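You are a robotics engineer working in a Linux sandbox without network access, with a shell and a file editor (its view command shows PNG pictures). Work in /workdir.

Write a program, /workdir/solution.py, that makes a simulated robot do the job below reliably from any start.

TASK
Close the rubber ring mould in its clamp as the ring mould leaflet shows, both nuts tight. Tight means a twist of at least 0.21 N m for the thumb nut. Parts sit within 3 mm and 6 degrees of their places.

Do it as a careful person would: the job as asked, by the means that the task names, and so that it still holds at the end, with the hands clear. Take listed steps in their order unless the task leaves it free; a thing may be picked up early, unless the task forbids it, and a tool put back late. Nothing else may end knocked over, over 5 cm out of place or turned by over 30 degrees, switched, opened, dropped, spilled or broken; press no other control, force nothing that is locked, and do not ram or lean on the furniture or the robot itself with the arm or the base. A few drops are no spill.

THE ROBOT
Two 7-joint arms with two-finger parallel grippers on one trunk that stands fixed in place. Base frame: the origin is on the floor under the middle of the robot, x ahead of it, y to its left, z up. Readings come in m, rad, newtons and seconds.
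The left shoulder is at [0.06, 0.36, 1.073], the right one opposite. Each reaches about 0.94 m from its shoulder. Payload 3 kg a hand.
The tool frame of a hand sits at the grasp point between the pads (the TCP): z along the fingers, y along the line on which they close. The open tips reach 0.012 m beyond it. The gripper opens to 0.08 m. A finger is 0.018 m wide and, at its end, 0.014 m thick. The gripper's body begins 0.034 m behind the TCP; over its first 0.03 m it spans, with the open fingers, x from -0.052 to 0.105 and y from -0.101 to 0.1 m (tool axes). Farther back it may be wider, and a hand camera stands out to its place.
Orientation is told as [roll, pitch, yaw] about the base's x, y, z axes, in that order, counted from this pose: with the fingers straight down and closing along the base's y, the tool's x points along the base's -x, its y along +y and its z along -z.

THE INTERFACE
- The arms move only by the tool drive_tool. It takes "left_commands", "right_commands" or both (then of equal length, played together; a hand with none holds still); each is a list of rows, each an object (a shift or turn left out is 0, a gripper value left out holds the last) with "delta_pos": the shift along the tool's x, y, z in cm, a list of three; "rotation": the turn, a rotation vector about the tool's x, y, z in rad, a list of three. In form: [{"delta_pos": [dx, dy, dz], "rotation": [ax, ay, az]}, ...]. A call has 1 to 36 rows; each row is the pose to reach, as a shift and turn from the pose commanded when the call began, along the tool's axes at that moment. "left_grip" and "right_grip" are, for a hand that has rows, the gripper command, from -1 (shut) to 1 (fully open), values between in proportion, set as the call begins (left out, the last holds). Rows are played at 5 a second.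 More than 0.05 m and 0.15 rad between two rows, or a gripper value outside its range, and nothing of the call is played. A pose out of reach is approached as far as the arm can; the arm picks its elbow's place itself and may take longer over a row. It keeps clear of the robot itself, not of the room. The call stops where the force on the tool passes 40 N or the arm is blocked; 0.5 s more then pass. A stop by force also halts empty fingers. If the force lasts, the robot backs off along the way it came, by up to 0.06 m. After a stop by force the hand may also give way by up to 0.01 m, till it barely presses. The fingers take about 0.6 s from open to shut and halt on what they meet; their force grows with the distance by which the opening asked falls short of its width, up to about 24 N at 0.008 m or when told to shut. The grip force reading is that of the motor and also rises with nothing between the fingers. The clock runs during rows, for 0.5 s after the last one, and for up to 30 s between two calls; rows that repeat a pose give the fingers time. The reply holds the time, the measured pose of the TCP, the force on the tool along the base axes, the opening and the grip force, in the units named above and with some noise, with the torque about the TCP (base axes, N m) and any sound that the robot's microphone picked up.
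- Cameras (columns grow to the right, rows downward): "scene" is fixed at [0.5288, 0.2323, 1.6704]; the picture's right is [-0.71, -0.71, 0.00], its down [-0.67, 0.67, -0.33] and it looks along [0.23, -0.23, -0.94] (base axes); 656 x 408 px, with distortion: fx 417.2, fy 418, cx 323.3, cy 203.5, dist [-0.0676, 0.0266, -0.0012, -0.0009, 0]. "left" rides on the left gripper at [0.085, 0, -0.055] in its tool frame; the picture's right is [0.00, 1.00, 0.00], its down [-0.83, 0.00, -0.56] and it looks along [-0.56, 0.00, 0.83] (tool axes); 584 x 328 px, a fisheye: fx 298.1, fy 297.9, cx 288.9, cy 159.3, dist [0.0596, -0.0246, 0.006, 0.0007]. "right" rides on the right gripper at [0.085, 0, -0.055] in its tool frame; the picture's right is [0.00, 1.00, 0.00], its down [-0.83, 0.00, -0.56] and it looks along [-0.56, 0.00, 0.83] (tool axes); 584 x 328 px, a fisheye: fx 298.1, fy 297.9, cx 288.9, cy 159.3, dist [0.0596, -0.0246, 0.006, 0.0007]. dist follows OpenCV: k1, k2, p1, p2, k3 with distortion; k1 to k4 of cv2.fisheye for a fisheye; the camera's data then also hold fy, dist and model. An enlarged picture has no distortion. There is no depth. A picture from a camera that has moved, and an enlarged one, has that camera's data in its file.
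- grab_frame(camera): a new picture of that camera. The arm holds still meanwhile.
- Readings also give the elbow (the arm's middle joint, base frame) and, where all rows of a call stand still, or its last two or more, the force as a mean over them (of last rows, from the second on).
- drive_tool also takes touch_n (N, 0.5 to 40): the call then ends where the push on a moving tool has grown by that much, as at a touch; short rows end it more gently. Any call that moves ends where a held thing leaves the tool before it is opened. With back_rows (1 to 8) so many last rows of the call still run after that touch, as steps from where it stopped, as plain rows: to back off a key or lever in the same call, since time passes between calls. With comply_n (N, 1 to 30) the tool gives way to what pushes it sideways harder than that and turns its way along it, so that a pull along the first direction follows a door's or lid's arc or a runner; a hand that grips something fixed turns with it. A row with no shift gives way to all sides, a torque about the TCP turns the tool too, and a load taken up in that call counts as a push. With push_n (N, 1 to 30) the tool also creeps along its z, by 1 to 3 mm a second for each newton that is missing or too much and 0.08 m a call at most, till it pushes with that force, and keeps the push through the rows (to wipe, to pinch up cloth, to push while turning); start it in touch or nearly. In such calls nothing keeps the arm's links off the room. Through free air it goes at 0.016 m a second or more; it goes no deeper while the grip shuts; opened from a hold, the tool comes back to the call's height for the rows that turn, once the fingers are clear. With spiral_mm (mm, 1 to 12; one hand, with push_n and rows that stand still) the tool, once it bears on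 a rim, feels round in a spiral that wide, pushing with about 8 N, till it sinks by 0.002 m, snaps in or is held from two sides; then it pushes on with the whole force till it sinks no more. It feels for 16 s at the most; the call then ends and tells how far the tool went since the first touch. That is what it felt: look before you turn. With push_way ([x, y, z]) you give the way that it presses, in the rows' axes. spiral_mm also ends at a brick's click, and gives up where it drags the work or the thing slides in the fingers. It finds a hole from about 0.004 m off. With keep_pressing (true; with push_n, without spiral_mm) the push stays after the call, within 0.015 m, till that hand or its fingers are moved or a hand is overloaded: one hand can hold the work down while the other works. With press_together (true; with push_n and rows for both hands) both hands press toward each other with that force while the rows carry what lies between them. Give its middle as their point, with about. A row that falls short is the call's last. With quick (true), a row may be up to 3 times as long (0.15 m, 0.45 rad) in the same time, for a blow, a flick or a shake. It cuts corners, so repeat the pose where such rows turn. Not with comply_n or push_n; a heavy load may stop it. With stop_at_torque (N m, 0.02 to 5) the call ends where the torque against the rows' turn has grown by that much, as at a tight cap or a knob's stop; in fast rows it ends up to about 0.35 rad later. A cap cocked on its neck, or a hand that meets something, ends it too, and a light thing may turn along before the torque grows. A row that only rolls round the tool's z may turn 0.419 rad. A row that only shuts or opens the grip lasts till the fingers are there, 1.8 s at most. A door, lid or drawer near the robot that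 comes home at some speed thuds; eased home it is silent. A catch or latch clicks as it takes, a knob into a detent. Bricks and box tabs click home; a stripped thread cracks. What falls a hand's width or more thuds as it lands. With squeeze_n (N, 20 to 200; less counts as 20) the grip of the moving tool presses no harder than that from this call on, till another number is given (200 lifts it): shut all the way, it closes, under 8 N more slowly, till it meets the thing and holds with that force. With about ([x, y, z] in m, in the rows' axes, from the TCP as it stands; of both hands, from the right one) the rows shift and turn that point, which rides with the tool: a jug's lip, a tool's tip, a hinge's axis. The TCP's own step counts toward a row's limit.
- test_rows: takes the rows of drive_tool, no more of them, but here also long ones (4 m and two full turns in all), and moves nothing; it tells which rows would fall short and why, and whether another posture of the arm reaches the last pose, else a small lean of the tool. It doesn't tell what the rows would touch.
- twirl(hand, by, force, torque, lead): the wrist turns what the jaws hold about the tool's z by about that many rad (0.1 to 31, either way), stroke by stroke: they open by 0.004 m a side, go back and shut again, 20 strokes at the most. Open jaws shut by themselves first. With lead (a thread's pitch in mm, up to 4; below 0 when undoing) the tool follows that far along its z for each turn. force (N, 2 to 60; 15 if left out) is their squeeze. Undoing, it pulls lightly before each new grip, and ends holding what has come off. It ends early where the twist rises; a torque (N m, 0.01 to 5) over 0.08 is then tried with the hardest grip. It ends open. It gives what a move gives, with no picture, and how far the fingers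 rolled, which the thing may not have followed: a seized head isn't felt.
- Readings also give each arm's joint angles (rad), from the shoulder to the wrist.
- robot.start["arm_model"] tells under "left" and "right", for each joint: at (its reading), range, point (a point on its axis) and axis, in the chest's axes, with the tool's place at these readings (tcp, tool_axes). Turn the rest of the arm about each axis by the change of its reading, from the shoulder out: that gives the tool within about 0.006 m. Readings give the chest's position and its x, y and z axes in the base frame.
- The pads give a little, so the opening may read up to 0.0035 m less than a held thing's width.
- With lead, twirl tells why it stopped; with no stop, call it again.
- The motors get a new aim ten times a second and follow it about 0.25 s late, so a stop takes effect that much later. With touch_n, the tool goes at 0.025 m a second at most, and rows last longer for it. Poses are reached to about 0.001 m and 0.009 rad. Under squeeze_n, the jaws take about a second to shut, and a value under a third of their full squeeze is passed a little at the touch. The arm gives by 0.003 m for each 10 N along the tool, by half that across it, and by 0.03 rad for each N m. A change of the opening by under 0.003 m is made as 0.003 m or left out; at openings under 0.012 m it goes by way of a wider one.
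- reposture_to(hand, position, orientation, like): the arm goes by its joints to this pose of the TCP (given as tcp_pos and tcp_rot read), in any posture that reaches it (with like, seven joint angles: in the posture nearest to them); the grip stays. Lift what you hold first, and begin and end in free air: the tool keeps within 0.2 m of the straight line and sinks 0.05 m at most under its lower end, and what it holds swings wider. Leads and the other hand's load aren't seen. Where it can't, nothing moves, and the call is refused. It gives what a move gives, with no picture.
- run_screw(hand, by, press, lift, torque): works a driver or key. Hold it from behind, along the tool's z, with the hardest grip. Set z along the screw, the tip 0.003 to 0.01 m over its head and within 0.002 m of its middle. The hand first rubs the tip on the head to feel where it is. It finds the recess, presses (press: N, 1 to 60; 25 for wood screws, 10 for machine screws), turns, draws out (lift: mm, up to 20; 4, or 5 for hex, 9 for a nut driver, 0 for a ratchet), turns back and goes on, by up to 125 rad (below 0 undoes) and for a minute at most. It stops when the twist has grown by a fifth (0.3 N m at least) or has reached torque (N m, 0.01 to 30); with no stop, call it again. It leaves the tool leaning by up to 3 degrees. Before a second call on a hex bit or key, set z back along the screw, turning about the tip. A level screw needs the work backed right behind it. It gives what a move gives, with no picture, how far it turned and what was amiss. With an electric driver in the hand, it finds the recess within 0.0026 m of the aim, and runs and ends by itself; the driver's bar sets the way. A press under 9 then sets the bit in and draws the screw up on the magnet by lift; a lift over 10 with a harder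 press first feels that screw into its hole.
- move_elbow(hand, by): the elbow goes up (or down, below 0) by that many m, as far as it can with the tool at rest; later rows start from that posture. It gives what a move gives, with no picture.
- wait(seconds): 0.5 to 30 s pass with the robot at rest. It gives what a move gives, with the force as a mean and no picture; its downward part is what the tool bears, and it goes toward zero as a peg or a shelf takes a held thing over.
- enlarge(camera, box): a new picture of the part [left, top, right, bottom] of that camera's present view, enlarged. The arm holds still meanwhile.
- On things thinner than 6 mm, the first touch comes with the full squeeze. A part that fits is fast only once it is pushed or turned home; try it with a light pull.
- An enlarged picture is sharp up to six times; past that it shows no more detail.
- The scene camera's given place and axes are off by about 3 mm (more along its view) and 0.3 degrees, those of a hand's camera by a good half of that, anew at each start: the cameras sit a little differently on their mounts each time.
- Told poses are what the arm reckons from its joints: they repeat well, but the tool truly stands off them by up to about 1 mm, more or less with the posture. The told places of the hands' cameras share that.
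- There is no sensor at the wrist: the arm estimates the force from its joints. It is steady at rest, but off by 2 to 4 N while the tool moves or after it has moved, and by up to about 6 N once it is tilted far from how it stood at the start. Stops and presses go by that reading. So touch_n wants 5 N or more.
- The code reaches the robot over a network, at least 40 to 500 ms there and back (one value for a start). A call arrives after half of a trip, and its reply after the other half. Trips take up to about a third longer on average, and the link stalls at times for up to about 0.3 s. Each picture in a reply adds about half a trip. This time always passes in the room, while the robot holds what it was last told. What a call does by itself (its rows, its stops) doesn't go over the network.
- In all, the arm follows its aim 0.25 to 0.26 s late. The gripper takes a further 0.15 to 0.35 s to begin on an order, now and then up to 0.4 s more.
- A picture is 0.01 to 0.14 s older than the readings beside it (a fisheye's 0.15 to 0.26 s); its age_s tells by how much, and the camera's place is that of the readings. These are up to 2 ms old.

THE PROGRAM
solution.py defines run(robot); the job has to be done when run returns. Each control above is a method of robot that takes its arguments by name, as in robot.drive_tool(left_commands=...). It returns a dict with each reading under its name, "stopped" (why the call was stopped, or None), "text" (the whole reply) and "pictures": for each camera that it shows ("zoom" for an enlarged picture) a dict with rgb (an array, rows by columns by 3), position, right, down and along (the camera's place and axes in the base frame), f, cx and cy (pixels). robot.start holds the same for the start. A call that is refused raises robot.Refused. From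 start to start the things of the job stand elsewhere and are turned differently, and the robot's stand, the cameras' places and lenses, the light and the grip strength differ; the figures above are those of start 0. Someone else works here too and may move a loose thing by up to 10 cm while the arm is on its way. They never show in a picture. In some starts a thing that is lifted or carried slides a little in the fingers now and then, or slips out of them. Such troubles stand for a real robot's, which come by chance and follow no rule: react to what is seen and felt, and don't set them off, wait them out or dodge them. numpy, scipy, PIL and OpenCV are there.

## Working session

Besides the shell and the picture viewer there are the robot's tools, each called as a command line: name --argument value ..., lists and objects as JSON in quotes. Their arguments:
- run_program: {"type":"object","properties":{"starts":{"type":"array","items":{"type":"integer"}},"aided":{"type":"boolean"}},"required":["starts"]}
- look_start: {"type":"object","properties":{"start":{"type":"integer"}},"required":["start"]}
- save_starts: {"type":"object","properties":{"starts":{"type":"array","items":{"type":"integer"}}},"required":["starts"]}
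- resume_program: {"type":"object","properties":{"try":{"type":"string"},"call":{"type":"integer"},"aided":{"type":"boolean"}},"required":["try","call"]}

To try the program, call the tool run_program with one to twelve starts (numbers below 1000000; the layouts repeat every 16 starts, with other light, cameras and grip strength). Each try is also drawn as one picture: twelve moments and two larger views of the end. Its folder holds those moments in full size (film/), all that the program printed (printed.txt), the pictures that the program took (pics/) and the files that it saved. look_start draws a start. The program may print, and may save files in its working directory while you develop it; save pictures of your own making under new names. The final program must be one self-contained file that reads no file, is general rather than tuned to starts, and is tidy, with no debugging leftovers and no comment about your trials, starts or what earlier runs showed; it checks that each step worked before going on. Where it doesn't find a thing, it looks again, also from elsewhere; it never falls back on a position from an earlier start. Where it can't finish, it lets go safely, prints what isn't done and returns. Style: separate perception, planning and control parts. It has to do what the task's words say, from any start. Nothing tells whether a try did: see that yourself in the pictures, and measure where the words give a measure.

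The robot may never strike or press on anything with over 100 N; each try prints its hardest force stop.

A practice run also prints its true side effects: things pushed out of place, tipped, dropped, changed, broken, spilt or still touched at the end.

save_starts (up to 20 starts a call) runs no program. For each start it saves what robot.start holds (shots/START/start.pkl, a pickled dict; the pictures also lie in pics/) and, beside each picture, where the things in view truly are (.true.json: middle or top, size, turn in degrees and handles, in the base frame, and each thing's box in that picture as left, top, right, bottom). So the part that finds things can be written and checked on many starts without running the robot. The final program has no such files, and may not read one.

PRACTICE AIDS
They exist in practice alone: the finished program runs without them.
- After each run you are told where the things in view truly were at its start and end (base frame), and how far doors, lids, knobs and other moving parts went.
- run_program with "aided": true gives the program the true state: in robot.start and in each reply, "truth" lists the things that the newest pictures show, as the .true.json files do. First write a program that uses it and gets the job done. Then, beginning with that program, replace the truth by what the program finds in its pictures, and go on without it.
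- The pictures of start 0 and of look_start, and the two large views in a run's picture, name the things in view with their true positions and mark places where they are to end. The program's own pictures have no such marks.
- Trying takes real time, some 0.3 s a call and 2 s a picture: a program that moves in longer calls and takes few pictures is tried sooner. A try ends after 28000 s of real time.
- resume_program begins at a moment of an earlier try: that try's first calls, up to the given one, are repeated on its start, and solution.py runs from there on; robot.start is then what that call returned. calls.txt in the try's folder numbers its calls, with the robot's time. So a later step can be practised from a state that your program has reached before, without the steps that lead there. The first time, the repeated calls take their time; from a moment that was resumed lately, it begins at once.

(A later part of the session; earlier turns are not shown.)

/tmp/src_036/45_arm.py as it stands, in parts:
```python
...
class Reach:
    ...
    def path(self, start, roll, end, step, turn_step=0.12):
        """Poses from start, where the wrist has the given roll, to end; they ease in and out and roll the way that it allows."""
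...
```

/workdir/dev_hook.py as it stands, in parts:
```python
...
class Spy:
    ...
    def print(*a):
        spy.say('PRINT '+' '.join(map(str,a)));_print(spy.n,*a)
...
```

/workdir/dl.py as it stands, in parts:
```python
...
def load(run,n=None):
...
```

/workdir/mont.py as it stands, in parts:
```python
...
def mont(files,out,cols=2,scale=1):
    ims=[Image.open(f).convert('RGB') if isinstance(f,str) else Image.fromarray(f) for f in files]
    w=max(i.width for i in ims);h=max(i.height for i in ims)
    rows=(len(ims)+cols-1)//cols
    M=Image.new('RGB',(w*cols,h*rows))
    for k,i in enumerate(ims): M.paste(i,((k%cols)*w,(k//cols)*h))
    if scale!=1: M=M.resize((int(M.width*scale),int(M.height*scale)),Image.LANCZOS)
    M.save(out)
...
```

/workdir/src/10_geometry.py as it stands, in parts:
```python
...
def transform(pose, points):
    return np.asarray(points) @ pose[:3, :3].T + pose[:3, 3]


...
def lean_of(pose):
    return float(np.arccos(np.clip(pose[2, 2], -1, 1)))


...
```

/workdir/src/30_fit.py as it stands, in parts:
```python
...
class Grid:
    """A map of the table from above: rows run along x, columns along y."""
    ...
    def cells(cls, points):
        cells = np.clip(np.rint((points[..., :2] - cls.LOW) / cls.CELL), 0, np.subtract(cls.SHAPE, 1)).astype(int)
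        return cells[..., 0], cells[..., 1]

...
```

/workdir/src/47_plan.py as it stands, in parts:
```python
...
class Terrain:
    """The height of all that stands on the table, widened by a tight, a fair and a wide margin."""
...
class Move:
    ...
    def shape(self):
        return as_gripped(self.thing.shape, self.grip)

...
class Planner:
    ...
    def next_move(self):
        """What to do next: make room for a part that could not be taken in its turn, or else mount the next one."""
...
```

```bash
cd /workdir && cat src/36_astray.py src/38_scene.py
```

```text
def surface_samples(shape):
    """Points spread evenly over the part's surface, counted from its middle, and the outward normals there."""
    def distance(points):
        return np.min([solid.distance(points) for solid in shape.solids], 0)

    corners = corners_of((shape.padded(1 * MM), np.eye(4)))
    points = np.random.default_rng(0).uniform(corners.min(0), corners.max(0), (9000, 3))
    points = points[np.abs(distance(points)) < 0.4 * MM][:300]
    normals = unit(np.stack([distance(points + step) - distance(points - step) for step in 0.1 * MM * np.eye(3)], -1))
    return points - UP * shape.height / 2, normals


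def unexplained(view, colour, things):
    """How much each pixel speaks for (up to 1) or against a part of the colour that is none of the things."""
    evidence = np.where(view.colours[colour], 1.0, np.where(view.colours["table"], -1.0, -0.5))
    explained = np.zeros(evidence.shape, bool)
    for thing in sorted(things, key=lambda thing: thing.position[2]):
        alike = thing.shape.colour == colour
        explained[view.shadow_of([(thing.shape.solids, thing.pose)], 1.5 * MM if alike else -1.5 * MM)] = alike
    return cv2.blur((np.minimum(evidence, ~explained) * view.unblocked).astype(np.float32), (7, 7))


def covering_poses(views, shape, things, seeds, table):
    """Poses of any slant at which the silhouette is filled with the part's colour and a band around it is not, the best first.

    They are found by a random search that starts with the part's middle at the likeliest of the seeds.
    """
    def evidence_at(places):
        return [view.contains(pixels := view.project(places)) * view.sample(pixels, image) for view, image in zip(views, images)]

    def scores_of(middles, axes):
        spokes, outward = points @ axes.swapaxes(1, 2), normals @ axes.swapaxes(1, 2)
        facing = np.array([np.abs(outward @ unit(view.eye - middles)[..., None])[..., 0] for view in views])
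        inner, outer = (scale ** 2 * (facing * evidence_at(middles[:, None] + scale * spokes)).mean((0, 2)) for scale in (1, 1.25))
        return inner - (outer - inner) - 20 * np.maximum(table - middles[:, 2] - spokes[..., 2].min(1), 0)

    chance, (points, normals) = np.random.default_rng(0), surface_samples(shape)
    images = [unexplained(view, shape.colour, things) for view in views]
    seeds = seeds[np.mean(evidence_at(seeds), 0) > 0.3]
    if not len(seeds):
        return []
    middles, axes = chance.choice(seeds, 400), Rotation.from_quat(chance.normal(size=(400, 4))).as_matrix()
    scores = scores_of(middles, axes)
    for spread in np.geomspace(1.0, 0.04, 150):
        steps = spread * chance.normal(size=(len(scores), 6)) * (chance.random((len(scores), 6)) < 0.5)
        moved, turned = middles + 0.3 * shape.width * steps[:, :3], rotation(0.6 * steps[:, 3:]) @ axes
        trial = scores_of(moved, turned)
        better = trial > scores
        middles[better], axes[better], scores[better] = moved[better], turned[better], trial[better]
        kept = np.argsort(-scores)[:max(30, int(0.975 * len(scores)))]
        middles, axes, scores = middles[kept], axes[kept], scores[kept]
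    return [make_pose(middle, turn) @ flat_pose(z=-shape.height / 2) for middle, turn, score in zip(middles, axes, scores) if score > 0.1]


def look_alikes(shape, pose):
    """The poses that give much the same silhouette as this one."""
    ways_up = [way for way in (pose, pose @ turned_over(2, shape.height / 2, shape.height / 2)) if way[2, 2] >= 0 or not shape.reversible]
    return [way @ flat_pose(yaw=turn) for way in ways_up for turn in look_alike_turns(shape)]


def fit_any_pose(views, shape, things, seeds, table):
    """Find a part near the seeds however it lies: the pose with most edges borne out and fewest not, and its support."""
    def fitted(pose, reach):
        return fit_pose(views, shape, pose, ASTRAY[:5] + (1e-3,) if shape.is_round else ASTRAY, others, reach=reach, axes=pose[:3, :3])

    def merit(fit):
        return (2 * fit[1] - 1) * sum(share_shown(view, shape, fit[0], others) for view in views)

    others = [(thing.shape.solids, thing.pose) for thing in things]
    guesses = covering_poses(views, shape, things, seeds, table)[::3]
    fits = [fitted(alike, 5 * MM) for guess in guesses for alike in look_alikes(shape, guess)]
    fits += [fitted(alike, 3 * MM) for pose, _ in sorted(fits, key=merit)[-2:] for alike in look_alikes(shape, pose)]
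    return max(fits, key=merit, default=(None, 0.0))


@dataclass(eq=False)
class Thing:
    """A thing on the table; lost_at is where the hand was when a move of it last went wrong."""

    shape: Shape
    pose: np.ndarray = None
    lost_at: np.ndarray = None

    @property
    def name(self):
        return self.shape.name

    @property
    def position(self):
        return self.pose[:3, 3]

    @property
    def stands(self):
        return self.pose is not None and is_upright(self.pose)

    def covers(self, point, margin):
        local = transform(inverse(self.pose), point)[:2].astype(np.float32)
        return cv2.pointPolygonTest((self.shape.outline / MM).astype(np.float32), tuple(local / MM), True) > -margin / MM


def nearest_equivalent(shape, pose, former):
    """Of the poses that look the same, the one that is turned least from the former."""
    if former is None or shape.is_round:
        return pose
    turn = yaw_of(inverse(pose) @ former)
    return pose @ flat_pose(yaw=turn - wrapped(turn, shape.period))


def explains(things, shape, spot, margin):
    """Whether one of the things lies at the spot and has the shape's colour."""
    return any(thing.shape.colour == shape.colour and thing.covers(spot, margin) for thing in things)


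def best_assignment(things, found):
    """For each thing a sighting of its shape or None, no two at one place, with the greatest merit in all."""
    def merit(choice):
        chosen = [sighting for sighting in choice if sighting]
        if any(np.linalg.norm(a[2][:2, 3] - b[2][:2, 3]) < 0.45 * (a[1].width + b[1].width)
               for a, b in itertools.combinations(chosen, 2)):
            return -1.0
        return sum(sighting[0] for sighting in chosen)

    options = [[None] + [sighting for sighting in found if sighting[1] is thing.shape] for thing in things]
    return max(itertools.product(*options), key=merit)


class Scene:
    """What is known of the table and of the things on it."""

    LOW_CLUTTER, TALL_CLUTTER, CLUTTER_SLOPE = 24 * MM, 0.28, 2.8
    PLAIN_MERIT, SEARCH_REACH = 0.58, 0.1

    def __init__(self):
        self.clamp, self.yellow, self.stout, self.slim, self.pink, self.plate, self.bush = map(
            Thing, (CLAMP, YELLOW, STOUT, SLIM, PINK, PLATE, BUSH))
        self.nuts = [Thing(NUT), Thing(NUT)]
        self.parts = [self.yellow, self.stout, self.slim, self.pink, self.plate, *self.nuts, self.bush]
        self.mounted, self.held = [], None
        self.table = self.clutter = self.bare = None
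        self.leads = {}

    @property
    def stack(self):
        return [self.clamp] + self.mounted

    @property
    def loose(self):
        return [part for part in self.parts if part not in self.mounted and part is not self.held]

    @property
    def missing(self):
        return [part for part in self.loose if part.pose is None]

    def known(self, without=()):
        absent = [*without, *self.carried_with(self.held)]
        return [thing for thing in [self.clamp] + self.parts if thing.pose is not None and thing not in absent]

    def bodies(self, without=()):
        return [(thing.shape.solids, thing.pose) for thing in self.known(without)]

    def bodies_near(self, point, without=()):
        return [body for body in self.bodies(without) if np.linalg.norm(body[1][:2, 3] - point[:2]) < 0.2]

    def stack_shape(self):
        back = inverse(self.clamp.pose) if self.mounted else None
        return replace(CLAMP, riders=tuple((part.shape, back @ part.pose) for part in self.mounted))

    def move_stack(self, pose):
        for part in self.mounted:
            part.pose = pose @ inverse(self.clamp.pose) @ part.pose
        self.clamp.pose = pose

    def carried_with(self, thing):
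        return self.stack if thing is self.clamp else [thing]

    def put(self, thing, pose):
        if thing is self.clamp:
            self.move_stack(pose)
        thing.pose = pose

    @contextmanager
    def supposing(self):
        """Undo, on leaving, whatever was moved or mounted meanwhile."""
        poses, mounted = {thing: thing.pose for thing in [self.clamp] + self.parts}, list(self.mounted)
        yield
        self.mounted = mounted
        for thing, pose in poses.items():
            thing.pose = pose

    def set_table(self, z):
        for thing in [self.clamp] + self.parts:
            if thing.pose is not None:
                thing.pose = raised(thing.pose, z - self.table)
        self.table = z

    def measure_table(self, views):
        self.table = table_height(views)
        heights = [fit_pose(views, shape, max(found, key=lambda sighting: sighting[0])[2], ANY_HEIGHT, reach=4 * MM)[0][2, 3]
                   for shape in (YELLOW, PINK, PLATE) if (found := sightings(views, shape, self.table, True))]
        self.table = float(np.median(heights)) if heights else self.table

    def find_stack(self, views):
        """Find the clamp, with all that is mounted in it, wherever it stands in the views."""
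        shape = self.stack_shape()
        shape.period = 2 * np.pi if self.mounted else np.pi
        found = [sighting for colours in (["steel"], ["steel", "gold", "pink", "black"])
                 for sighting in sightings(views, shape, self.table, True, colours=colours)]
        if found:
            self.move_stack(nearest_equivalent(CLAMP, max(found, key=lambda sighting: sighting[0])[2], self.clamp.pose))
        return bool(found)

    def survey(self, views):
        """Find all things anew; returns those that the views do not show."""
        if self.table is None:
            self.measure_table(views)
        bare = np.fmax.reduce([view.from_above(view.colours["table"], self.table) for view in views]) > 0.5
        top = table_top(bare)
        open_ground = top & ~wide_parts(~bare)
        placed = list(self.stack) if self.find_stack(views) else []
        missing = [] if placed else [self.clamp]
        for group in ([PLATE], [YELLOW], [PINK], [NUT], [STOUT, SLIM, BUSH]):
            things = [thing for thing in self.loose if thing.shape in group]
            others = [(thing.shape.solids, thing.pose) for thing in placed]
            found = [sighting for shape in {thing.shape for thing in things}
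                     for sighting in sightings(views, shape, self.table, open_ground | (shape.width > NUT.width), others)
                     if (shape.is_round or sighting[0] > self.PLAIN_MERIT) and not explains(placed, shape, sighting[2][:3, 3], 3 * MM)]
            for thing, sighting in zip(things, best_assignment(things, found)):
                thing.pose = sighting[2] if sighting else None
                (placed if sighting else missing).append(thing)
        self.map_clutter(views, top)
        for shape in {part.shape for part in self.loose} if missing else ():
            spots = (brass_spots(views, self.table, open_ground) if shape.is_round else
                     [pose[:3, 3] for pose, _ in outline_matches(views, shape, self.table, open_ground, [shape.colour])])
            self.leads[shape] = [spot for spot in spots if not explains(placed, shape, spot, 6 * MM)]
        return missing

    def map_clutter(self, views, top):
        """Heights for all else on the table: small things count as low, wide ones as leaning sheets."""
        layers = [view.from_above(np.where(view.shadow_of(self.bodies(), 5 * MM) & ~view.colours["table"], np.nan,
                                           ~view.colours["table"]), self.table) for view in views]
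        seen = np.isfinite(np.fmax.reduce([view.from_above(view.unblocked, self.table) for view in views]))
        strange = ndimage.binary_opening((np.fmin.reduce(layers) > 0.5) | ~seen, iterations=2)
        strange_on_top = ndimage.binary_opening(strange & top, iterations=3)
        sheets = Grid.depth_inside(~wide_parts(strange_on_top)) < 0.03
        slope = np.minimum(self.CLUTTER_SLOPE * Grid.depth_inside(strange), self.TALL_CLUTTER)
        self.clutter = (strange_on_top * np.maximum(self.LOW_CLUTTER, slope * sheets)).astype(np.float32)
        self.bare = top & ~strange

    def identify(self, view, spot, suspect):
        """Find which brass part is near the spot and how it lies; the suspect takes that part's former pose."""
        others = self.bodies_near(spot, [suspect])
        fits = [] if suspect.pose is None else [(suspect, fit_resting([view], suspect.shape, suspect.pose, ON_TABLE, others))]
        fits += [(thing, fit) for thing in self.loose if thing.shape.is_round
                 for fit in close_sightings(view, thing.shape, np.append(spot[:2], self.table), others)]
        merits = [((thing, pose), support * (1 if brass_top_agrees([view], thing.shape, pose) else 0.6))
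                  for thing, (pose, support) in fits if share_shown(view, thing.shape, pose, others) > 0.25]
        if not merits or (best := likeliest(merits))[1] < CLEAR_SUPPORT:
            return False
        thing, pose = best[0]
        suspect.pose = thing.pose
        self.pick_out(thing, pose)
        return True

    def pick_out(self, thing, pose):
        """What passed for clutter turns out to be the thing."""
        thing.pose = pose
        Grid.paint(self.clutter, corners_of((thing.shape.padded(8 * MM), pose)), 0.0)

    def likely_spots(self, thing):
        """Where to look for a part that has gone astray, the likeliest spot first and none twice."""
        leads = self.leads.get(thing.shape, [])[:3] if thing.pose is None else [thing.position]
        spots = []
        for spot in (*leads[:1], thing.lost_at, self.clamp.position, *leads[1:]):
            if spot is not None and all(np.linalg.norm(spot[:2] - other[:2]) > 0.4 * self.SEARCH_REACH for other in spots):
                spots.append(np.append(spot[:2], self.table + self.LOW_CLUTTER))
        return spots

    def find_astray(self, thing, views, spot):
        """Look around the spot for a part that may lean on something or lie on it; returns whether it was found."""
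        extent = np.array([self.SEARCH_REACH, self.SEARCH_REACH, 0.0])
        seeds = np.append(spot[:2], self.table) + np.random.default_rng(0).uniform(-extent, extent + UP * 0.085, (60000, 3))
        seeds = seeds[self.clutter[Grid.cells(seeds)] < 2 * self.LOW_CLUTTER]
        things = [other for other in self.known([thing]) if np.linalg.norm(other.position - spot) < 0.3]
        pose, support = fit_any_pose(views, thing.shape, things, seeds, self.table)
        if support > CLEAR_SUPPORT:
            self.pick_out(thing, pose)
        return support > CLEAR_SUPPORT

    def update_loose(self, thing, view):
        """Fit a loose thing close to where it was; returns whether the view could be made sense of."""
        others = self.bodies_near(thing.position, [thing])
        pose, support = fit = fit_any_way_round(view, thing.shape, thing.pose, others)
        if thing.shape.is_round and (support <= FULL_SUPPORT or not brass_top_agrees([view], thing.shape, pose)):
            return self.identify(view, thing.position, thing)
        pose, support = level_or_cocked(view, thing.shape, fit, others)
        if support > CLEAR_SUPPORT:
            thing.pose = nearest_equivalent(thing.shape, pose, thing.pose)
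        return support > CLEAR_SUPPORT

    def find_in_place(self, thing, place, view, tolerance):
        """Look for a part in or just above its place, and count it as mounted if it sits home; returns whether it is there."""
        thing.pose, others = place.pose, self.bodies_near(place.pose[:3, 3], [thing])
        if thing.shape is NUT:
            found = seated = self.update_nut(thing, view)
        else:
            fits = [fit_resting([view], thing.shape, raised(place.pose, gap), IN_SEAT, others, 2 * MM)
                    for gap in np.arange(0, place.entry + 1 * MM, 2.5 * MM)]
            pose, support = level_or_cocked(view, thing.shape, likeliest(fits), others)
            found, seated = support > PLAIN_SUPPORT, thing.shape.gap_under(pose, place.pose) < tolerance
            thing.pose = place.pose if seated else pose
        if found and seated:
            self.mounted.append(thing)
        return found

    def update_stack(self, view, leeway=ON_TABLE, reach=4 * MM):
        """Fit the clamp and what is mounted close to where they were; returns whether the view bears them out."""
        others = self.bodies_near(self.clamp.position, self.stack)
        pose, support = fit_pose([view], self.stack_shape(), self.clamp.pose, leeway, others, levelled(self.clamp.pose), reach)
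        if support < FAIR_SUPPORT:
            return False
        self.move_stack(pose)
        for thing in self.stack:
            others = self.bodies_near(thing.position, [thing])
            if self.mounted and thing.shape is not NUT and share_shown(view, thing.shape, thing.pose, others) > 0.25:
                pose, support = fit_resting([view], thing.shape, levelled(thing.pose), IN_STACK, others, 1.5 * MM)
                thing.pose = pose if support > FAIR_SUPPORT else thing.pose
        return True

    def update_nut(self, nut, view):
        """Find how high a nut stands on its stud; returns whether the view bears it out."""
        stud = min((transform(self.clamp.pose, (*stud, 0.0)) for stud in STUDS), key=lambda foot: np.linalg.norm(foot - nut.position))
        others = self.bodies_near(nut.position, [nut])
        fits = [fit_pose([view], NUT, flat_pose(*stud + UP * height, yaw), ON_STUD, others)
                for height in np.linspace(PLATE_TOP, THREAD_START, 4) for yaw in look_alike_turns(NUT)]
        pose, support = max(fits, key=lambda fit: fit[1])
        if support > FAIR_SUPPORT:
            nut.pose = pose
        return support > FAIR_SUPPORT

    def play_under(self, nut):
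        """The gap between a nut and the plate."""
        return nut.position[2] - self.plate.position[2] - PLATE_HEIGHT

    def label_share(self, view, side):
        """How much of one long side of the clamp shows paper, where bare steel mirrors the table; None if hidden."""
        points = transform(self.clamp.pose, [(x * MM, side * 45.3 * MM, z * MM) for x in range(-40, 41, 2) for z in (4, 5.5, 7)])
        points = points[view.clear_of(points, self.bodies_near(self.clamp.position, [self.clamp]))]
        if len(points) < 50:
            return None
        return 1 - float(view.sample(view.project(points), view.colours["table"].astype(np.float32)).mean())
```

```bash
cd /workdir && cat src/20_shapes.py src/50_hand.py; cat dl.py; cat /tmp/a.py; ls runs
```

```text
# ======================================================================================
# The shapes of the parts and of the hand
# ======================================================================================

@dataclass(eq=False)
class Shape:
    """A part: its solids and the edges that a picture shows of it.

    It looks the same after a turn by period, is gripped across width, and has the given outline
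    from the height of its waist up to its top. Riders are other shapes, with their poses, that move with it.
    Rests are the poses in which it lies on the table when it has toppled. A reversible part is the same
    upside down; another may show the further edges of its underside then.
    """

    name: str
    colour: str
    height: float
    solids: list
    edges: np.ndarray
    round_sides: list = field(default_factory=list)
    period: float = 2 * np.pi
    width: float = 0.0
    outline: np.ndarray = None
    waist: float = 0.0
    riders: tuple = ()
    soft: bool = False
    rests: tuple = ()
    reversible: bool = False
    underside: tuple = ()

    @property
    def is_round(self):
        return self.period == 0

    @cached_property
    def footprint(self):
        return np.unique(self.solids[0].skin(10 * MM) * (1, 1, 0), axis=0)

    def gap_under(self, pose, seat):
        """How high the highest point of the underside is above the seat."""
        return transform(pose, self.footprint)[:, 2].max() - seat[2, 3]

    def padded(self, margin):
        return [solid.grown(margin) for solid in self.solids]

    def squeezed_to(self, opening):
        """The shape as it is between the fingers: a rubber block gets narrower."""
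        if not self.soft:
            return self
        scale = np.array([1, opening / self.width, 1])
        return replace(self, edges=self.edges * np.tile(scale, 2), solids=[Box(box.low * scale, box.high * scale) for box in self.solids])


def block(length, width, bottom, top, x=0.0, y=0.0):
    return Box((x - length / 2, y - width / 2, bottom), (x + length / 2, y + width / 2, top))


BASE_TOP, RIB_TOP, STUD_TOP = 12 * MM, 17 * MM, 72 * MM
HALF_HEIGHT, BORE_DEPTH, PLATE_HEIGHT, STEM_LENGTH = 16 * MM, 8 * MM, 8 * MM, 20 * MM
STUDS = [(56 * MM, 0.0), (-56 * MM, 0.0)]
STOUT_BORE, SLIM_BORE, SPRUE = (16 * MM, 0.0), (-17 * MM, 0.0), (0.0, -17 * MM)
PLATE_TOP = BASE_TOP + 2 * HALF_HEIGHT + PLATE_HEIGHT
THREAD_PITCH, THREAD_START = 1.25 * MM, PLATE_TOP + 7.3 * MM


def clamp_shape():
    ribs = [block(48 * MM, 5 * MM, BASE_TOP, RIB_TOP, y=side * 28.5 * MM) for side in (1, -1)]
    ribs += [block(5 * MM, 24 * MM, BASE_TOP, RIB_TOP, x=side * 39.5 * MM) for side in (1, -1)]
    studs = [Cylinder(3.95 * MM, BASE_TOP, STUD_TOP - 1 * MM, centre) for centre in STUDS]
    edges = [polygon(rectangle(149.4 * MM, 89.4 * MM), BASE_TOP - 0.6 * MM)]
    edges += [circle(3 * MM, STUD_TOP, centre, 14) for centre in STUDS]
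    return Shape("clamp", "steel", BASE_TOP, [block(149.6 * MM, 89.6 * MM, 0, BASE_TOP - 0.5 * MM)] + ribs + studs,
                 np.concatenate(edges), [Cylinder(3.95 * MM, 22 * MM, STUD_TOP - 2 * MM, centre) for centre in STUDS],
                 period=np.pi, width=62 * MM, outline=rectangle(150 * MM, 90 * MM), waist=BASE_TOP)


def half_shape(name, colour, bevel, circles_above, circles_below):
    def circles(sizes, z):
        return [circle(radius * MM, z, centre, int(4 * radius + 8)) for radius, centre in sizes]

    corners = rectangle(72 * MM, 50 * MM)
    edges = [polygon(rectangle(72 * MM - bevel, 50 * MM - bevel), HALF_HEIGHT - bevel / 3), polygon(corners, bevel)]
    edges += [line((*corner, 0), (*corner, HALF_HEIGHT)) for corner in corners * (1 - bevel / 0.08)] + circles(circles_above, HALF_HEIGHT)
    return Shape(name, colour, HALF_HEIGHT, [block(72 * MM, 50 * MM, 0, HALF_HEIGHT)], np.concatenate(edges),
                 width=50 * MM, outline=corners, waist=3 * MM, soft=True, underside=tuple(circles(circles_below, 0.0)))


def plate_shape():
    edges = [polygon(rectangle(140 * MM, 52 * MM), PLATE_HEIGHT)]
    edges += [circle(4.6 * MM, PLATE_HEIGHT, centre, 28) for centre in STUDS]
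    edges += [circle(3.8 * MM, PLATE_HEIGHT, (0.0, side * SPRUE[1]), 24) for side in (1, -1)]
    return Shape("pressure plate", "steel", PLATE_HEIGHT, [block(140 * MM, 52 * MM, 0, PLATE_HEIGHT)], np.concatenate(edges),
                 period=np.pi, width=52 * MM, outline=rectangle(140 * MM, 52 * MM), waist=PLATE_HEIGHT, reversible=True)


def turned_over(quarters, middle, lift):
    """The pose of a round part turned over about the point so high on its axis, which then lies at lift."""
    return make_pose(UP * lift, rotation([0, quarters * np.pi / 2, 0])) @ flat_pose(z=-middle)


def core_shape(name, radius):
    height, chamfer = 23 * MM, 1.35 * MM
    body, ends = Cylinder(radius, chamfer, height - chamfer), Cylinder(radius - 1.18 * MM, 0, height)
    edges = [circle(solid.radius, z) for solid in (body, ends) for z in (solid.top, solid.bottom)]
    return Shape(name, "gold", height, [body, ends], np.concatenate(edges), [body], period=0, width=2 * radius,
                 outline=circle(radius, 0)[:, :2], waist=10 * MM, rests=(turned_over(1, height / 2, radius),), reversible=True)


def bush_shape():
    height = 34 * MM
    head, stem = Cylinder(8 * MM, STEM_LENGTH, height), Cylinder(2.8 * MM, 0, STEM_LENGTH)
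    edges = [circle(8 * MM, height), circle(6.14 * MM, height), circle(8 * MM, STEM_LENGTH), circle(2.8 * MM, 0, count=16)]
    return Shape("sprue bush", "gold", height, [head, stem], np.concatenate(edges), [head, stem], period=0, width=16 * MM,
                 outline=circle(8 * MM, 0)[:, :2], waist=24 * MM,
                 rests=(turned_over(1, 27 * MM, 8 * MM), turned_over(2, 27 * MM, 7 * MM)))


def nut_shape():
    height, collar = 15 * MM, 5 * MM
    corners = circle(15 * MM, 0, count=12)[:, :2]
    edges = [polygon(corners, height), polygon(corners, collar), circle(4.22 * MM, height, count=28)]
    return Shape("thumb nut", "black", height, [Cylinder(14.6 * MM, collar, height), Cylinder(10 * MM, 0, collar)],
                 np.concatenate(edges), period=np.pi / 6, width=29 * MM, outline=corners, waist=collar + 2 * MM,
                 underside=(circle(10 * MM, 0), circle(4.22 * MM, 0, count=28)))


CLAMP, PLATE, BUSH, NUT = clamp_shape(), plate_shape(), bush_shape(), nut_shape()
RING_GROOVES, PINK_HOLES = [(12.8, STOUT_BORE), (10.54, SLIM_BORE)], [(10.04, STOUT_BORE), (7.76, SLIM_BORE), (3.18, SPRUE)]
YELLOW = half_shape("yellow mould half", "gold", 0.3 * MM, RING_GROOVES, [])
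PINK = half_shape("pink mould half", "pink", 0.0, PINK_HOLES, PINK_HOLES)
STOUT, SLIM = core_shape("stout core", 9.75 * MM), core_shape("slim core", 7.45 * MM)

FINGER_TIP = 12 * MM
FULL_OPENING = 80 * MM
HAND_BODY = [Box((-22 * MM, -101 * MM, -112 * MM), (22 * MM, 101 * MM, -34 * MM)),
             Box((-53 * MM, -18 * MM, -82 * MM), (-22 * MM, 18 * MM, -44 * MM)),
             Cylinder(46 * MM, -220 * MM, -100 * MM)]
HAND_CAMERA = Box((74 * MM, -14 * MM, -84 * MM), (109 * MM, 14 * MM, -48 * MM))


def hand_solids(opening):
    """The fingers and the hand's body in the tool's frame."""
    half = opening / 2
    fingers = []
    for side in (1, -1):
        fingers.append(block(19 * MM, 15 * MM, -9 * MM, FINGER_TIP, y=side * (half + 7 * MM)))
        fingers.append(block(21 * MM, 17 * MM, -21 * MM, -9 * MM, y=side * (half + 13.5 * MM)))
        fingers.append(block(21 * MM, 17 * MM, -34 * MM, -21 * MM, y=side * (half + 18 * MM)))
    return fingers + HAND_BODY


# ======================================================================================
# Control
# ======================================================================================

class Lost(Trouble):
    """Something is not where it was thought to be."""


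class Outdated(Trouble):
    """A plan no longer suits what is seen."""


class FellShort(Trouble):
    """An arm could not take a pose."""


def camera_pose(picture):
    axes = Rotation.from_matrix(np.array([picture["right"], picture["down"], picture["along"]]).T).as_matrix()
    return make_pose(picture["position"], axes)


def grip_command(opening):
    return 2 * opening / FULL_OPENING - 1


class Hand:
    """One arm with its gripper and its camera."""

    ROWS_PER_CALL, REST_ROWS = 34, 2
    TOUCH, LIGHT_SQUEEZE, HARD_SQUEEZE = 7.0, 15.0, 60.0

    def __init__(self, robot, side):
        self.robot, self.side, self.reading = robot, side, robot.start
        self.reach = Reach(robot.start["arm_model"][side], np.array(robot.start["chest position"]))
        self.lens = robot.start["pictures"][side]
        self.camera_on_tool = inverse(self.pose) @ camera_pose(self.lens)
        self.viewpoints = Viewpoints(self.reach, self.camera_on_tool)
        self.mount_error = np.eye(4)
        self.load, self.load_pose = None, None

    def read(self, name):
        return np.array(self.reading[f"{self.side}_{name}"])

    @property
    def pose(self):
        return make_pose(self.read("tcp_pos"), Rotation.from_euler("xyz", self.read("tcp_rot")).as_matrix() @ FINGERS_DOWN)

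    @property
    def opening(self):
        return float(self.read("gripper_width"))

    @property
    def roll(self):
        return self.reach.roll_of_joint(self.read("joint angles")[6])

    @property
    def blockers(self):
        """The hand's solids and its load's, with their poses in the tool's frame."""
        return [(hand_solids(self.opening), np.eye(4))] + ([(self.load.solids, self.load_pose)] if self.load else [])

    @property
    def skin(self):
        load = [transform(self.load_pose, solid.skin(8 * MM)) for solid in self.load.solids] if self.load else []
        return np.concatenate([hand_skin(round(self.opening, 3))] + load)

    def holds(self, shape):
        return -4.5 * MM < self.opening - shape.width < 2.5 * MM

    def path_to(self, goal, step):
        return self.reach.path(self.pose, self.roll, goal, step)

    def play(self, poses, grip=None, **options):
        """One call through the poses, which count from the measured pose; returns why it was stopped, or None."""
        steps = [inverse(self.pose) @ pose for pose in poses]
        rows = [{"delta_pos": (100 * step[:3, 3]).tolist(), "rotation": rotation_vector(step).tolist()} for step in steps]
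        if grip is not None:
            options[f"{self.side}_grip"] = grip
        self.reading = self.robot.drive_tool(**{f"{self.side}_commands": rows}, **options)
        if self.load and not self.holds(self.load):
            self.load = None
            raise Lost("the part slipped out of the fingers")
        return self.reading["stopped"]

    def follow(self, poses, grip=None):
        """Go through the poses in free air and come to rest on the last."""
        for first in range(0, len(poses), self.ROWS_PER_CALL):
            stretch = poses[first:first + self.ROWS_PER_CALL]
            for _ in range(3):
                if self.play(stretch + [stretch[-1]] * self.REST_ROWS, grip):
                    raise Lost(f"the {self.side} hand met something on its way")
                if self.is_at(stretch[-1], 3 * MM):
                    break
                stretch = self.path_to(stretch[-1], 0.03)[:self.ROWS_PER_CALL]
            if not self.is_at(stretch[-1], 5 * MM):
                raise FellShort(f"the {self.side} arm fell short of a pose")

    def is_at(self, pose, tolerance):
        return is_near(self.pose, pose, tolerance, 11 * tolerance)

    def straighten(self, goal, posture):
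        """Go by the joints to an upright pose if the arm is not there yet or its elbow has wandered round."""
        if abs(self.read("joint angles")[2]) > 0.25 or not self.is_at(goal, 0.02):
            with suppress(self.robot.Refused):
                self.reading = self.robot.reposture_to(hand=self.side, position=goal[:3, 3].tolist(), orientation=[0.0, 0.0, 0.0], like=list(posture))

    def travel(self, goal, terrain, opening=None):
        skin = self.skin if opening is None else np.concatenate([self.skin, hand_skin(opening)])
        poses = route(self.reach, terrain, self.pose, self.roll, goal, skin, 0.03 if self.load else 0.042)
        self.follow(poses, None if opening is None else grip_command(opening))

    def rise(self, height):
        """Go straight up by the height, or as far as the arm can."""
        with suppress(FellShort):
            self.follow(self.path_to(raised(self.pose, height), 0.015))

    def feel_down(self, start, depth, force=TOUCH, step=3 * MM, way=-UP):
        """Go to a pose nearby, and down from it by the depth until the force is felt; returns whether it was."""
        for _ in range(3):
            if not self.is_at(start, 1.2 * MM):
                self.follow(self.path_to(start, 0.015))
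        count = int(np.clip(np.ceil(depth / step), 1, self.ROWS_PER_CALL))
        return bool(self.play([shifted(start, way * depth * (row + 1) / count) for row in range(count)], touch_n=force))

    def press(self, force, wiggle=False, shift=(0, 0, 0), **options):
        """Press straight down where the tool stands, if asked shifting it and working it a little to and fro."""
        steps = np.diag([1 * MM, 1 * MM, 0, 0, 0, 0.025])[[5, 0, 1]] if wiggle else []
        middle = shifted(self.pose, shift)
        poses = [nudged(middle, sign * step) for step in steps for sign in (1, 1, -1, -1)]
        self.play(poses + [middle] * 5, push_n=force, push_way=(-UP @ self.pose[:3, :3]).tolist(), **options)

    def open_to(self, opening):
        """Open the fingers; a round load is first left to steady itself between them."""
        load, self.load = self.load, None
        if load and load.is_round:
            self.play([self.pose] * 12, grip_command(load.width + 2.2 * MM))
        self.play([self.pose], grip_command(opening))

    def grip(self, shape, load_pose):
        self.play([self.pose], -1.0)
        if not self.holds(shape):
            raise Lost(f"the fingers did not close on the {shape.name}")
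        self.load, self.load_pose = shape.squeezed_to(self.opening), load_pose

    def twirl(self, angle, torque):
        """Turn a nut clockwise by the angle; returns whether the twist rose to the torque first."""
        squeeze = self.HARD_SQUEEZE if torque > 0.1 else self.LIGHT_SQUEEZE
        while angle > 0.15:
            self.reading = self.robot.twirl(hand=self.side, by=min(angle, 31.0), force=squeeze, torque=torque, lead=THREAD_PITCH / MM)
            reason = self.reading["stopped"]
            if reason and "twist" in reason:
                return True
            if reason or self.reading["fingers rolled"] < 0.1:
                raise Trouble(f"a nut could not be turned ({reason})")
            angle -= self.reading["fingers rolled"]
        return False

    def look(self, points=None):
        """An undistorted picture that takes in the points, or as much as the lens does."""
        size = np.array(self.lens["rgb"].shape[1::-1])
        middle, half = size / 2, size[1] / 2
        if points is not None:
            local = transform(inverse(self.pose @ self.camera_on_tool), points)
            off_axis = np.arctan2(np.linalg.norm(local[:, :2], axis=1), local[:, 2])
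            pixels = (self.lens["cx"], self.lens["cy"]) + self.lens["f"] * off_axis[:, None] * unit(local[:, :2])
            low, high = np.clip(pixels.min(0), 0, size), np.clip(pixels.max(0), 0, size)
            middle, half = (low + high) / 2, np.clip((high - low).max() / 2 + 14, size[0] / 12, half)
        corner = np.rint(np.clip(middle - half, 0, size - 2 * int(half))).astype(int)
        box = [*corner.tolist(), *(corner + 2 * int(half)).tolist()]
        picture = self.robot.enlarge(camera=self.side, box=box)["pictures"]["zoom"]
        return View(picture, camera_pose(picture) @ self.mount_error, [(solids, self.pose @ pose) for solids, pose in self.blockers])

    def refit_load(self, view, others):
        """Measure how the load sits in the fingers, unless it is hidden; returns False if it is not there."""
        bare = copy.copy(view)
        bare.blockers = view.blockers[:1]
        if share_shown(bare, self.load, self.pose @ self.load_pose, others) < 0.12:
            return True
        pose, support = fit_held(bare, self.load, self.pose @ self.load_pose, self.pose[:3, :3], others)
        if support > FAIR_SUPPORT:
            self.load_pose = inverse(self.pose) @ pose
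        return support > FAIR_SUPPORT


import pickle,sys,glob,json,time
for f in sorted(glob.glob('/workdir/src/[0-4]*.py')): exec(compile(open(f).read(),f,'exec'))
from mont import mont
np.set_printoptions(precision=2,suppress=True,linewidth=170)
def cam(p):
    A=np.array([p['right'],p['down'],p['along']]).T; U,_,V=np.linalg.svd(A); return make_pose(p['position'],U@V)
def draw(v,sh,pose,oth=(),im=None,col=(255,0,0)):
    im=v.rgb.copy() if im is None else im;e=visible_edges(v,sh,pose,oth)
    for p in v.project(transform(pose,e[:,:3])): cv2.circle(im,(int(p[0]*8),int(p[1]*8)),7,col,-1,cv2.LINE_AA,3)
    return im
NAMES={'yellow mould half':YELLOW,'pink mould half':PINK,'pressure plate':PLATE,'mould clamp':CLAMP,'slim brass core':SLIM,'stout brass core':STOUT,'brass sprue bush':BUSH,'thumb nut':NUT}
def truth(s):
    T={}
    for c in('scene','left','right'):
        for t in json.load(open(f'/workdir/shots/{s%16}/pics/000_{c}.true.json'))['things']: T[(t['name'],tuple(t['centre']))]=t
    return [(NAMES[t['name']],flat_pose(*t['centre'][:2],.74,np.radians(t['yaw']))) for t in T.values() if t['name'] in NAMES]

def survey_log(s):
    return pickle.load(open(glob.glob(f'/workdir/runs/00[89]_start{16+s}/log.pkl')[0],'rb'))[0]
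def views_of(log): return [View(e['pic'],cam(e['pic']),[(hand_solids(e['width']),e['tool'])]) for e in log]
CAM_ON_TOOL=make_pose((0.085,0,-0.055),Rotation.from_matrix(np.array([[0,1,0],[-.829,0,-.559],[-.559,0,.829]]).T).as_matrix())
def run_views(run,width=0.08):
    out=[]
    for f in sorted(glob.glob(f'/workdir/runs/{run}/pics/*_zoom.png')):
        j=json.load(open(f[:-3]+'json'));j['rgb']=cv2.imread(f)[...,::-1]
        c=cam(j);out.append(View(j,c,[(hand_solids(width),c@inverse(CAM_ON_TOOL))]))
    return out
def call_views(run,width=0.08):
    calls=[int(l.split()[0]) for l in open(f'/workdir/runs/{run}/calls.txt') if 'enlarge' in l]
    F=sorted(glob.glob(f'/workdir/runs/{run}/pics/*_zoom.png'))
    calls=calls[-len(F):]
    def get(n,mount=np.eye(4),width=width):
        f=F[calls.index(n)];j=json.load(open(f[:-3]+'json'));j['rgb']=cv2.imread(f)[...,::-1]
        c=cam(j);return View(j,c@mount,[(hand_solids(width),c@inverse(CAM_ON_TOOL))])
    return calls,get
import zlib
def load(run,n=None):
    S=pickle.loads(zlib.decompress(open(f'/workdir/runs/{run}/states.z','rb').read()))
    n=max(k for k in S if n is None or k<=n);st=S[n]
    if isinstance(st,bytes): st=pickle.loads(zlib.decompress(st))
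    sc=Scene();T=[sc.clamp]+sc.parts
    for t,p in zip(T,st['poses']): t.pose=p
    sc.mounted=[T[i] for i in st['mounted']];sc.table=st['table'];sc.clutter=st['clutter'].astype(np.float32)
    sc.bare=np.unpackbits(st['bare']).reshape(Grid.SHAPE)>0
    s=st['start']
    P=Planner(sc,{side:Reach(s['arm_model'][side],np.array(s['chest position'])) for side in('right','left')})
    sides={};side=None
    for l in open(f'/workdir/runs/{run}/log.txt'):
        w=l.split()
        if len(w)>3 and w[2] in('drive_tool','reposture_to','twirl'): sides[int(w[0])+1]=sides[int(w[0])+2]={'l':'left','r':'right'}[w[3]],float(l.split(' w=')[1].split('/')[0])/1e3
    try: calls,g=call_views(run)
    except Exception: calls,g=[],None
    def views(a,b=None): return [g(c,st['mounts'][sides[c][0]],sides[c][1]) for c in calls if a<=c<=(b or a)]
    return sc,P,views
import sys; sys.path.insert(0,'/workdir')
from dl import *
L=[]
for run,n,a,b,c,spot in(('036_start85',159,171,178,192,(.62,-.015,.8)),('036_start87',124,135,142,156,(.645,.127,.8))):
    sc,P,views=load(run,n)
    V=views(a,c)
    print([t.name for t in sc.survey(V)],sc.leads[PLATE]);sc.plate.lost_at=np.array(spot);print(sc.likely_spots(sc.plate))
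    t0=time.time();print(sc.find_astray(sc.plate,V,sc.likely_spots(sc.plate)[0]),time.time()-t0,sc.plate.position,lean_of(sc.plate.pose))
    ter=Terrain(sc,[sc.plate]);im=np.clip(ter.heights*3000,0,255).astype(np.uint8)
    im=cv2.cvtColor(im,cv2.COLOR_GRAY2BGR); im[~sc.bare&(ter.heights==0)]=(0,0,80)
    for p in transform(sc.plate.pose,PLATE.edges[:,:3]): im[Grid.cells(p)]=(255,255,0)
    c=Grid.cells(sc.plate.position);L.append(cv2.resize(im[c[0]-80:c[0]+80,c[1]-80:c[1]+80],None,fx=3,fy=3,interpolation=0))
    try:
        m=P.next_move();print(m.side,m.cost,m.place.host and m.place.host.name,[np.pi-lean_of(t) for t in m.tools])
    except Trouble as e: print(e)
mont(L,'v/a.png')
001_start0
003_start0
004_start2
005_start2
006_start2
007_start11
008_start16
008_start17
008_start18
008_start19
008_start20
008_start21
008_start22
008_start23
009_start24
009_start25
009_start26
009_start27
009_start28
009_start29
009_start30
009_start31
010_start2
010_start7
011_start2
011_start7
012_start2
012_start7
013_start2
013_start7
014_start2
014_start7
015_start7
016_start7
017_start7
018_start2
018_start7
019_start2
019_start7
020_start2
021_start2
022_start32
022_start33
022_start37
022_start40
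022_start41
022_start43
022_start44
023_start43
024_start43
025_start50
025_start51
025_start52
025_start53
025_start54
025_start55
025_start56
025_start58
025_start59
025_start61
025_start62
025_start63
026_start55
027_start55
028_start55
029_start64
029_start69
029_start70
029_start79
030_start70
031_start66
031_start67
031_start68
031_start71
031_start72
031_start73
031_start74
031_start75
031_start76
031_start77
031_start78
031_start80
032_start72
033_start67
034_start67
035_start67
036_start81
036_start82
036_start83
036_start84
036_start85
036_start86
036_start87
036_start88
037_start81
038_start82
038_start83
038_start87
038_start88
```

```bash
cd /workdir && cat > /tmp/b.py <<'E'
import sys; sys.path.insert(0,'/workdir')
from dl import *
def tmap(sc,thing):
    ter=Terrain(sc,[thing]);im=np.clip(ter.heights*3000,0,255).astype(np.uint8)
    im=cv2.cvtColor(im,cv2.COLOR_GRAY2BGR); im[~sc.bare&(ter.heights==0)]=(0,0,80)
    for p in transform(thing.pose,thing.shape.edges[:,:3]): im[Grid.cells(p)]=(255,255,0)
    c=Grid.cells(thing.position);return cv2.resize(im[max(c[0]-80,0):c[0]+80,c[1]-80:c[1]+80],None,fx=2.5,fy=2.5,interpolation=0)
if __name__=='__main__':
  L=[]
  for run,n,name in(('038_start82',430,'plate'),('038_start87',150,'yellow'),('038_start88',280,'pink')):
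    sc,P,views=load(run,n);t=getattr(sc,name)
    print(run,t.position,np.degrees(lean_of(t.pose)),[m.name for m in sc.mounted])
    L.append(tmap(sc,t))
    t0=time.time()
    try:
        m=P.next_move();print(type(m).__name__,m.thing.name,m.side,m.cost,[np.pi-lean_of(t) for t in m.tools])
    except Trouble as e: print(e)
    print(time.time()-t0)
  mont(L,'v/a.png')
E
python /tmp/b.py; grep -n "class Grid" -A32 src/10_geometry.py | head -60
```

```text
038_start82 [0.72 0.07 0.74] 0.4983503942827954 ['yellow mould half', 'stout core', 'slim core', 'pink mould half']
the pressure plate cannot be brought to its place
0.2122957706451416
038_start87 [0.67 0.08 0.75] 15.649927224695235 []
the yellow mould half cannot be brought to its place
0.3615415096282959
038_start88 [ 0.63 -0.03  0.76] 179.76837565567612 ['yellow mould half', 'stout core', 'slim core']
the pink mould half cannot be brought to its place
0.27576112747192383
```

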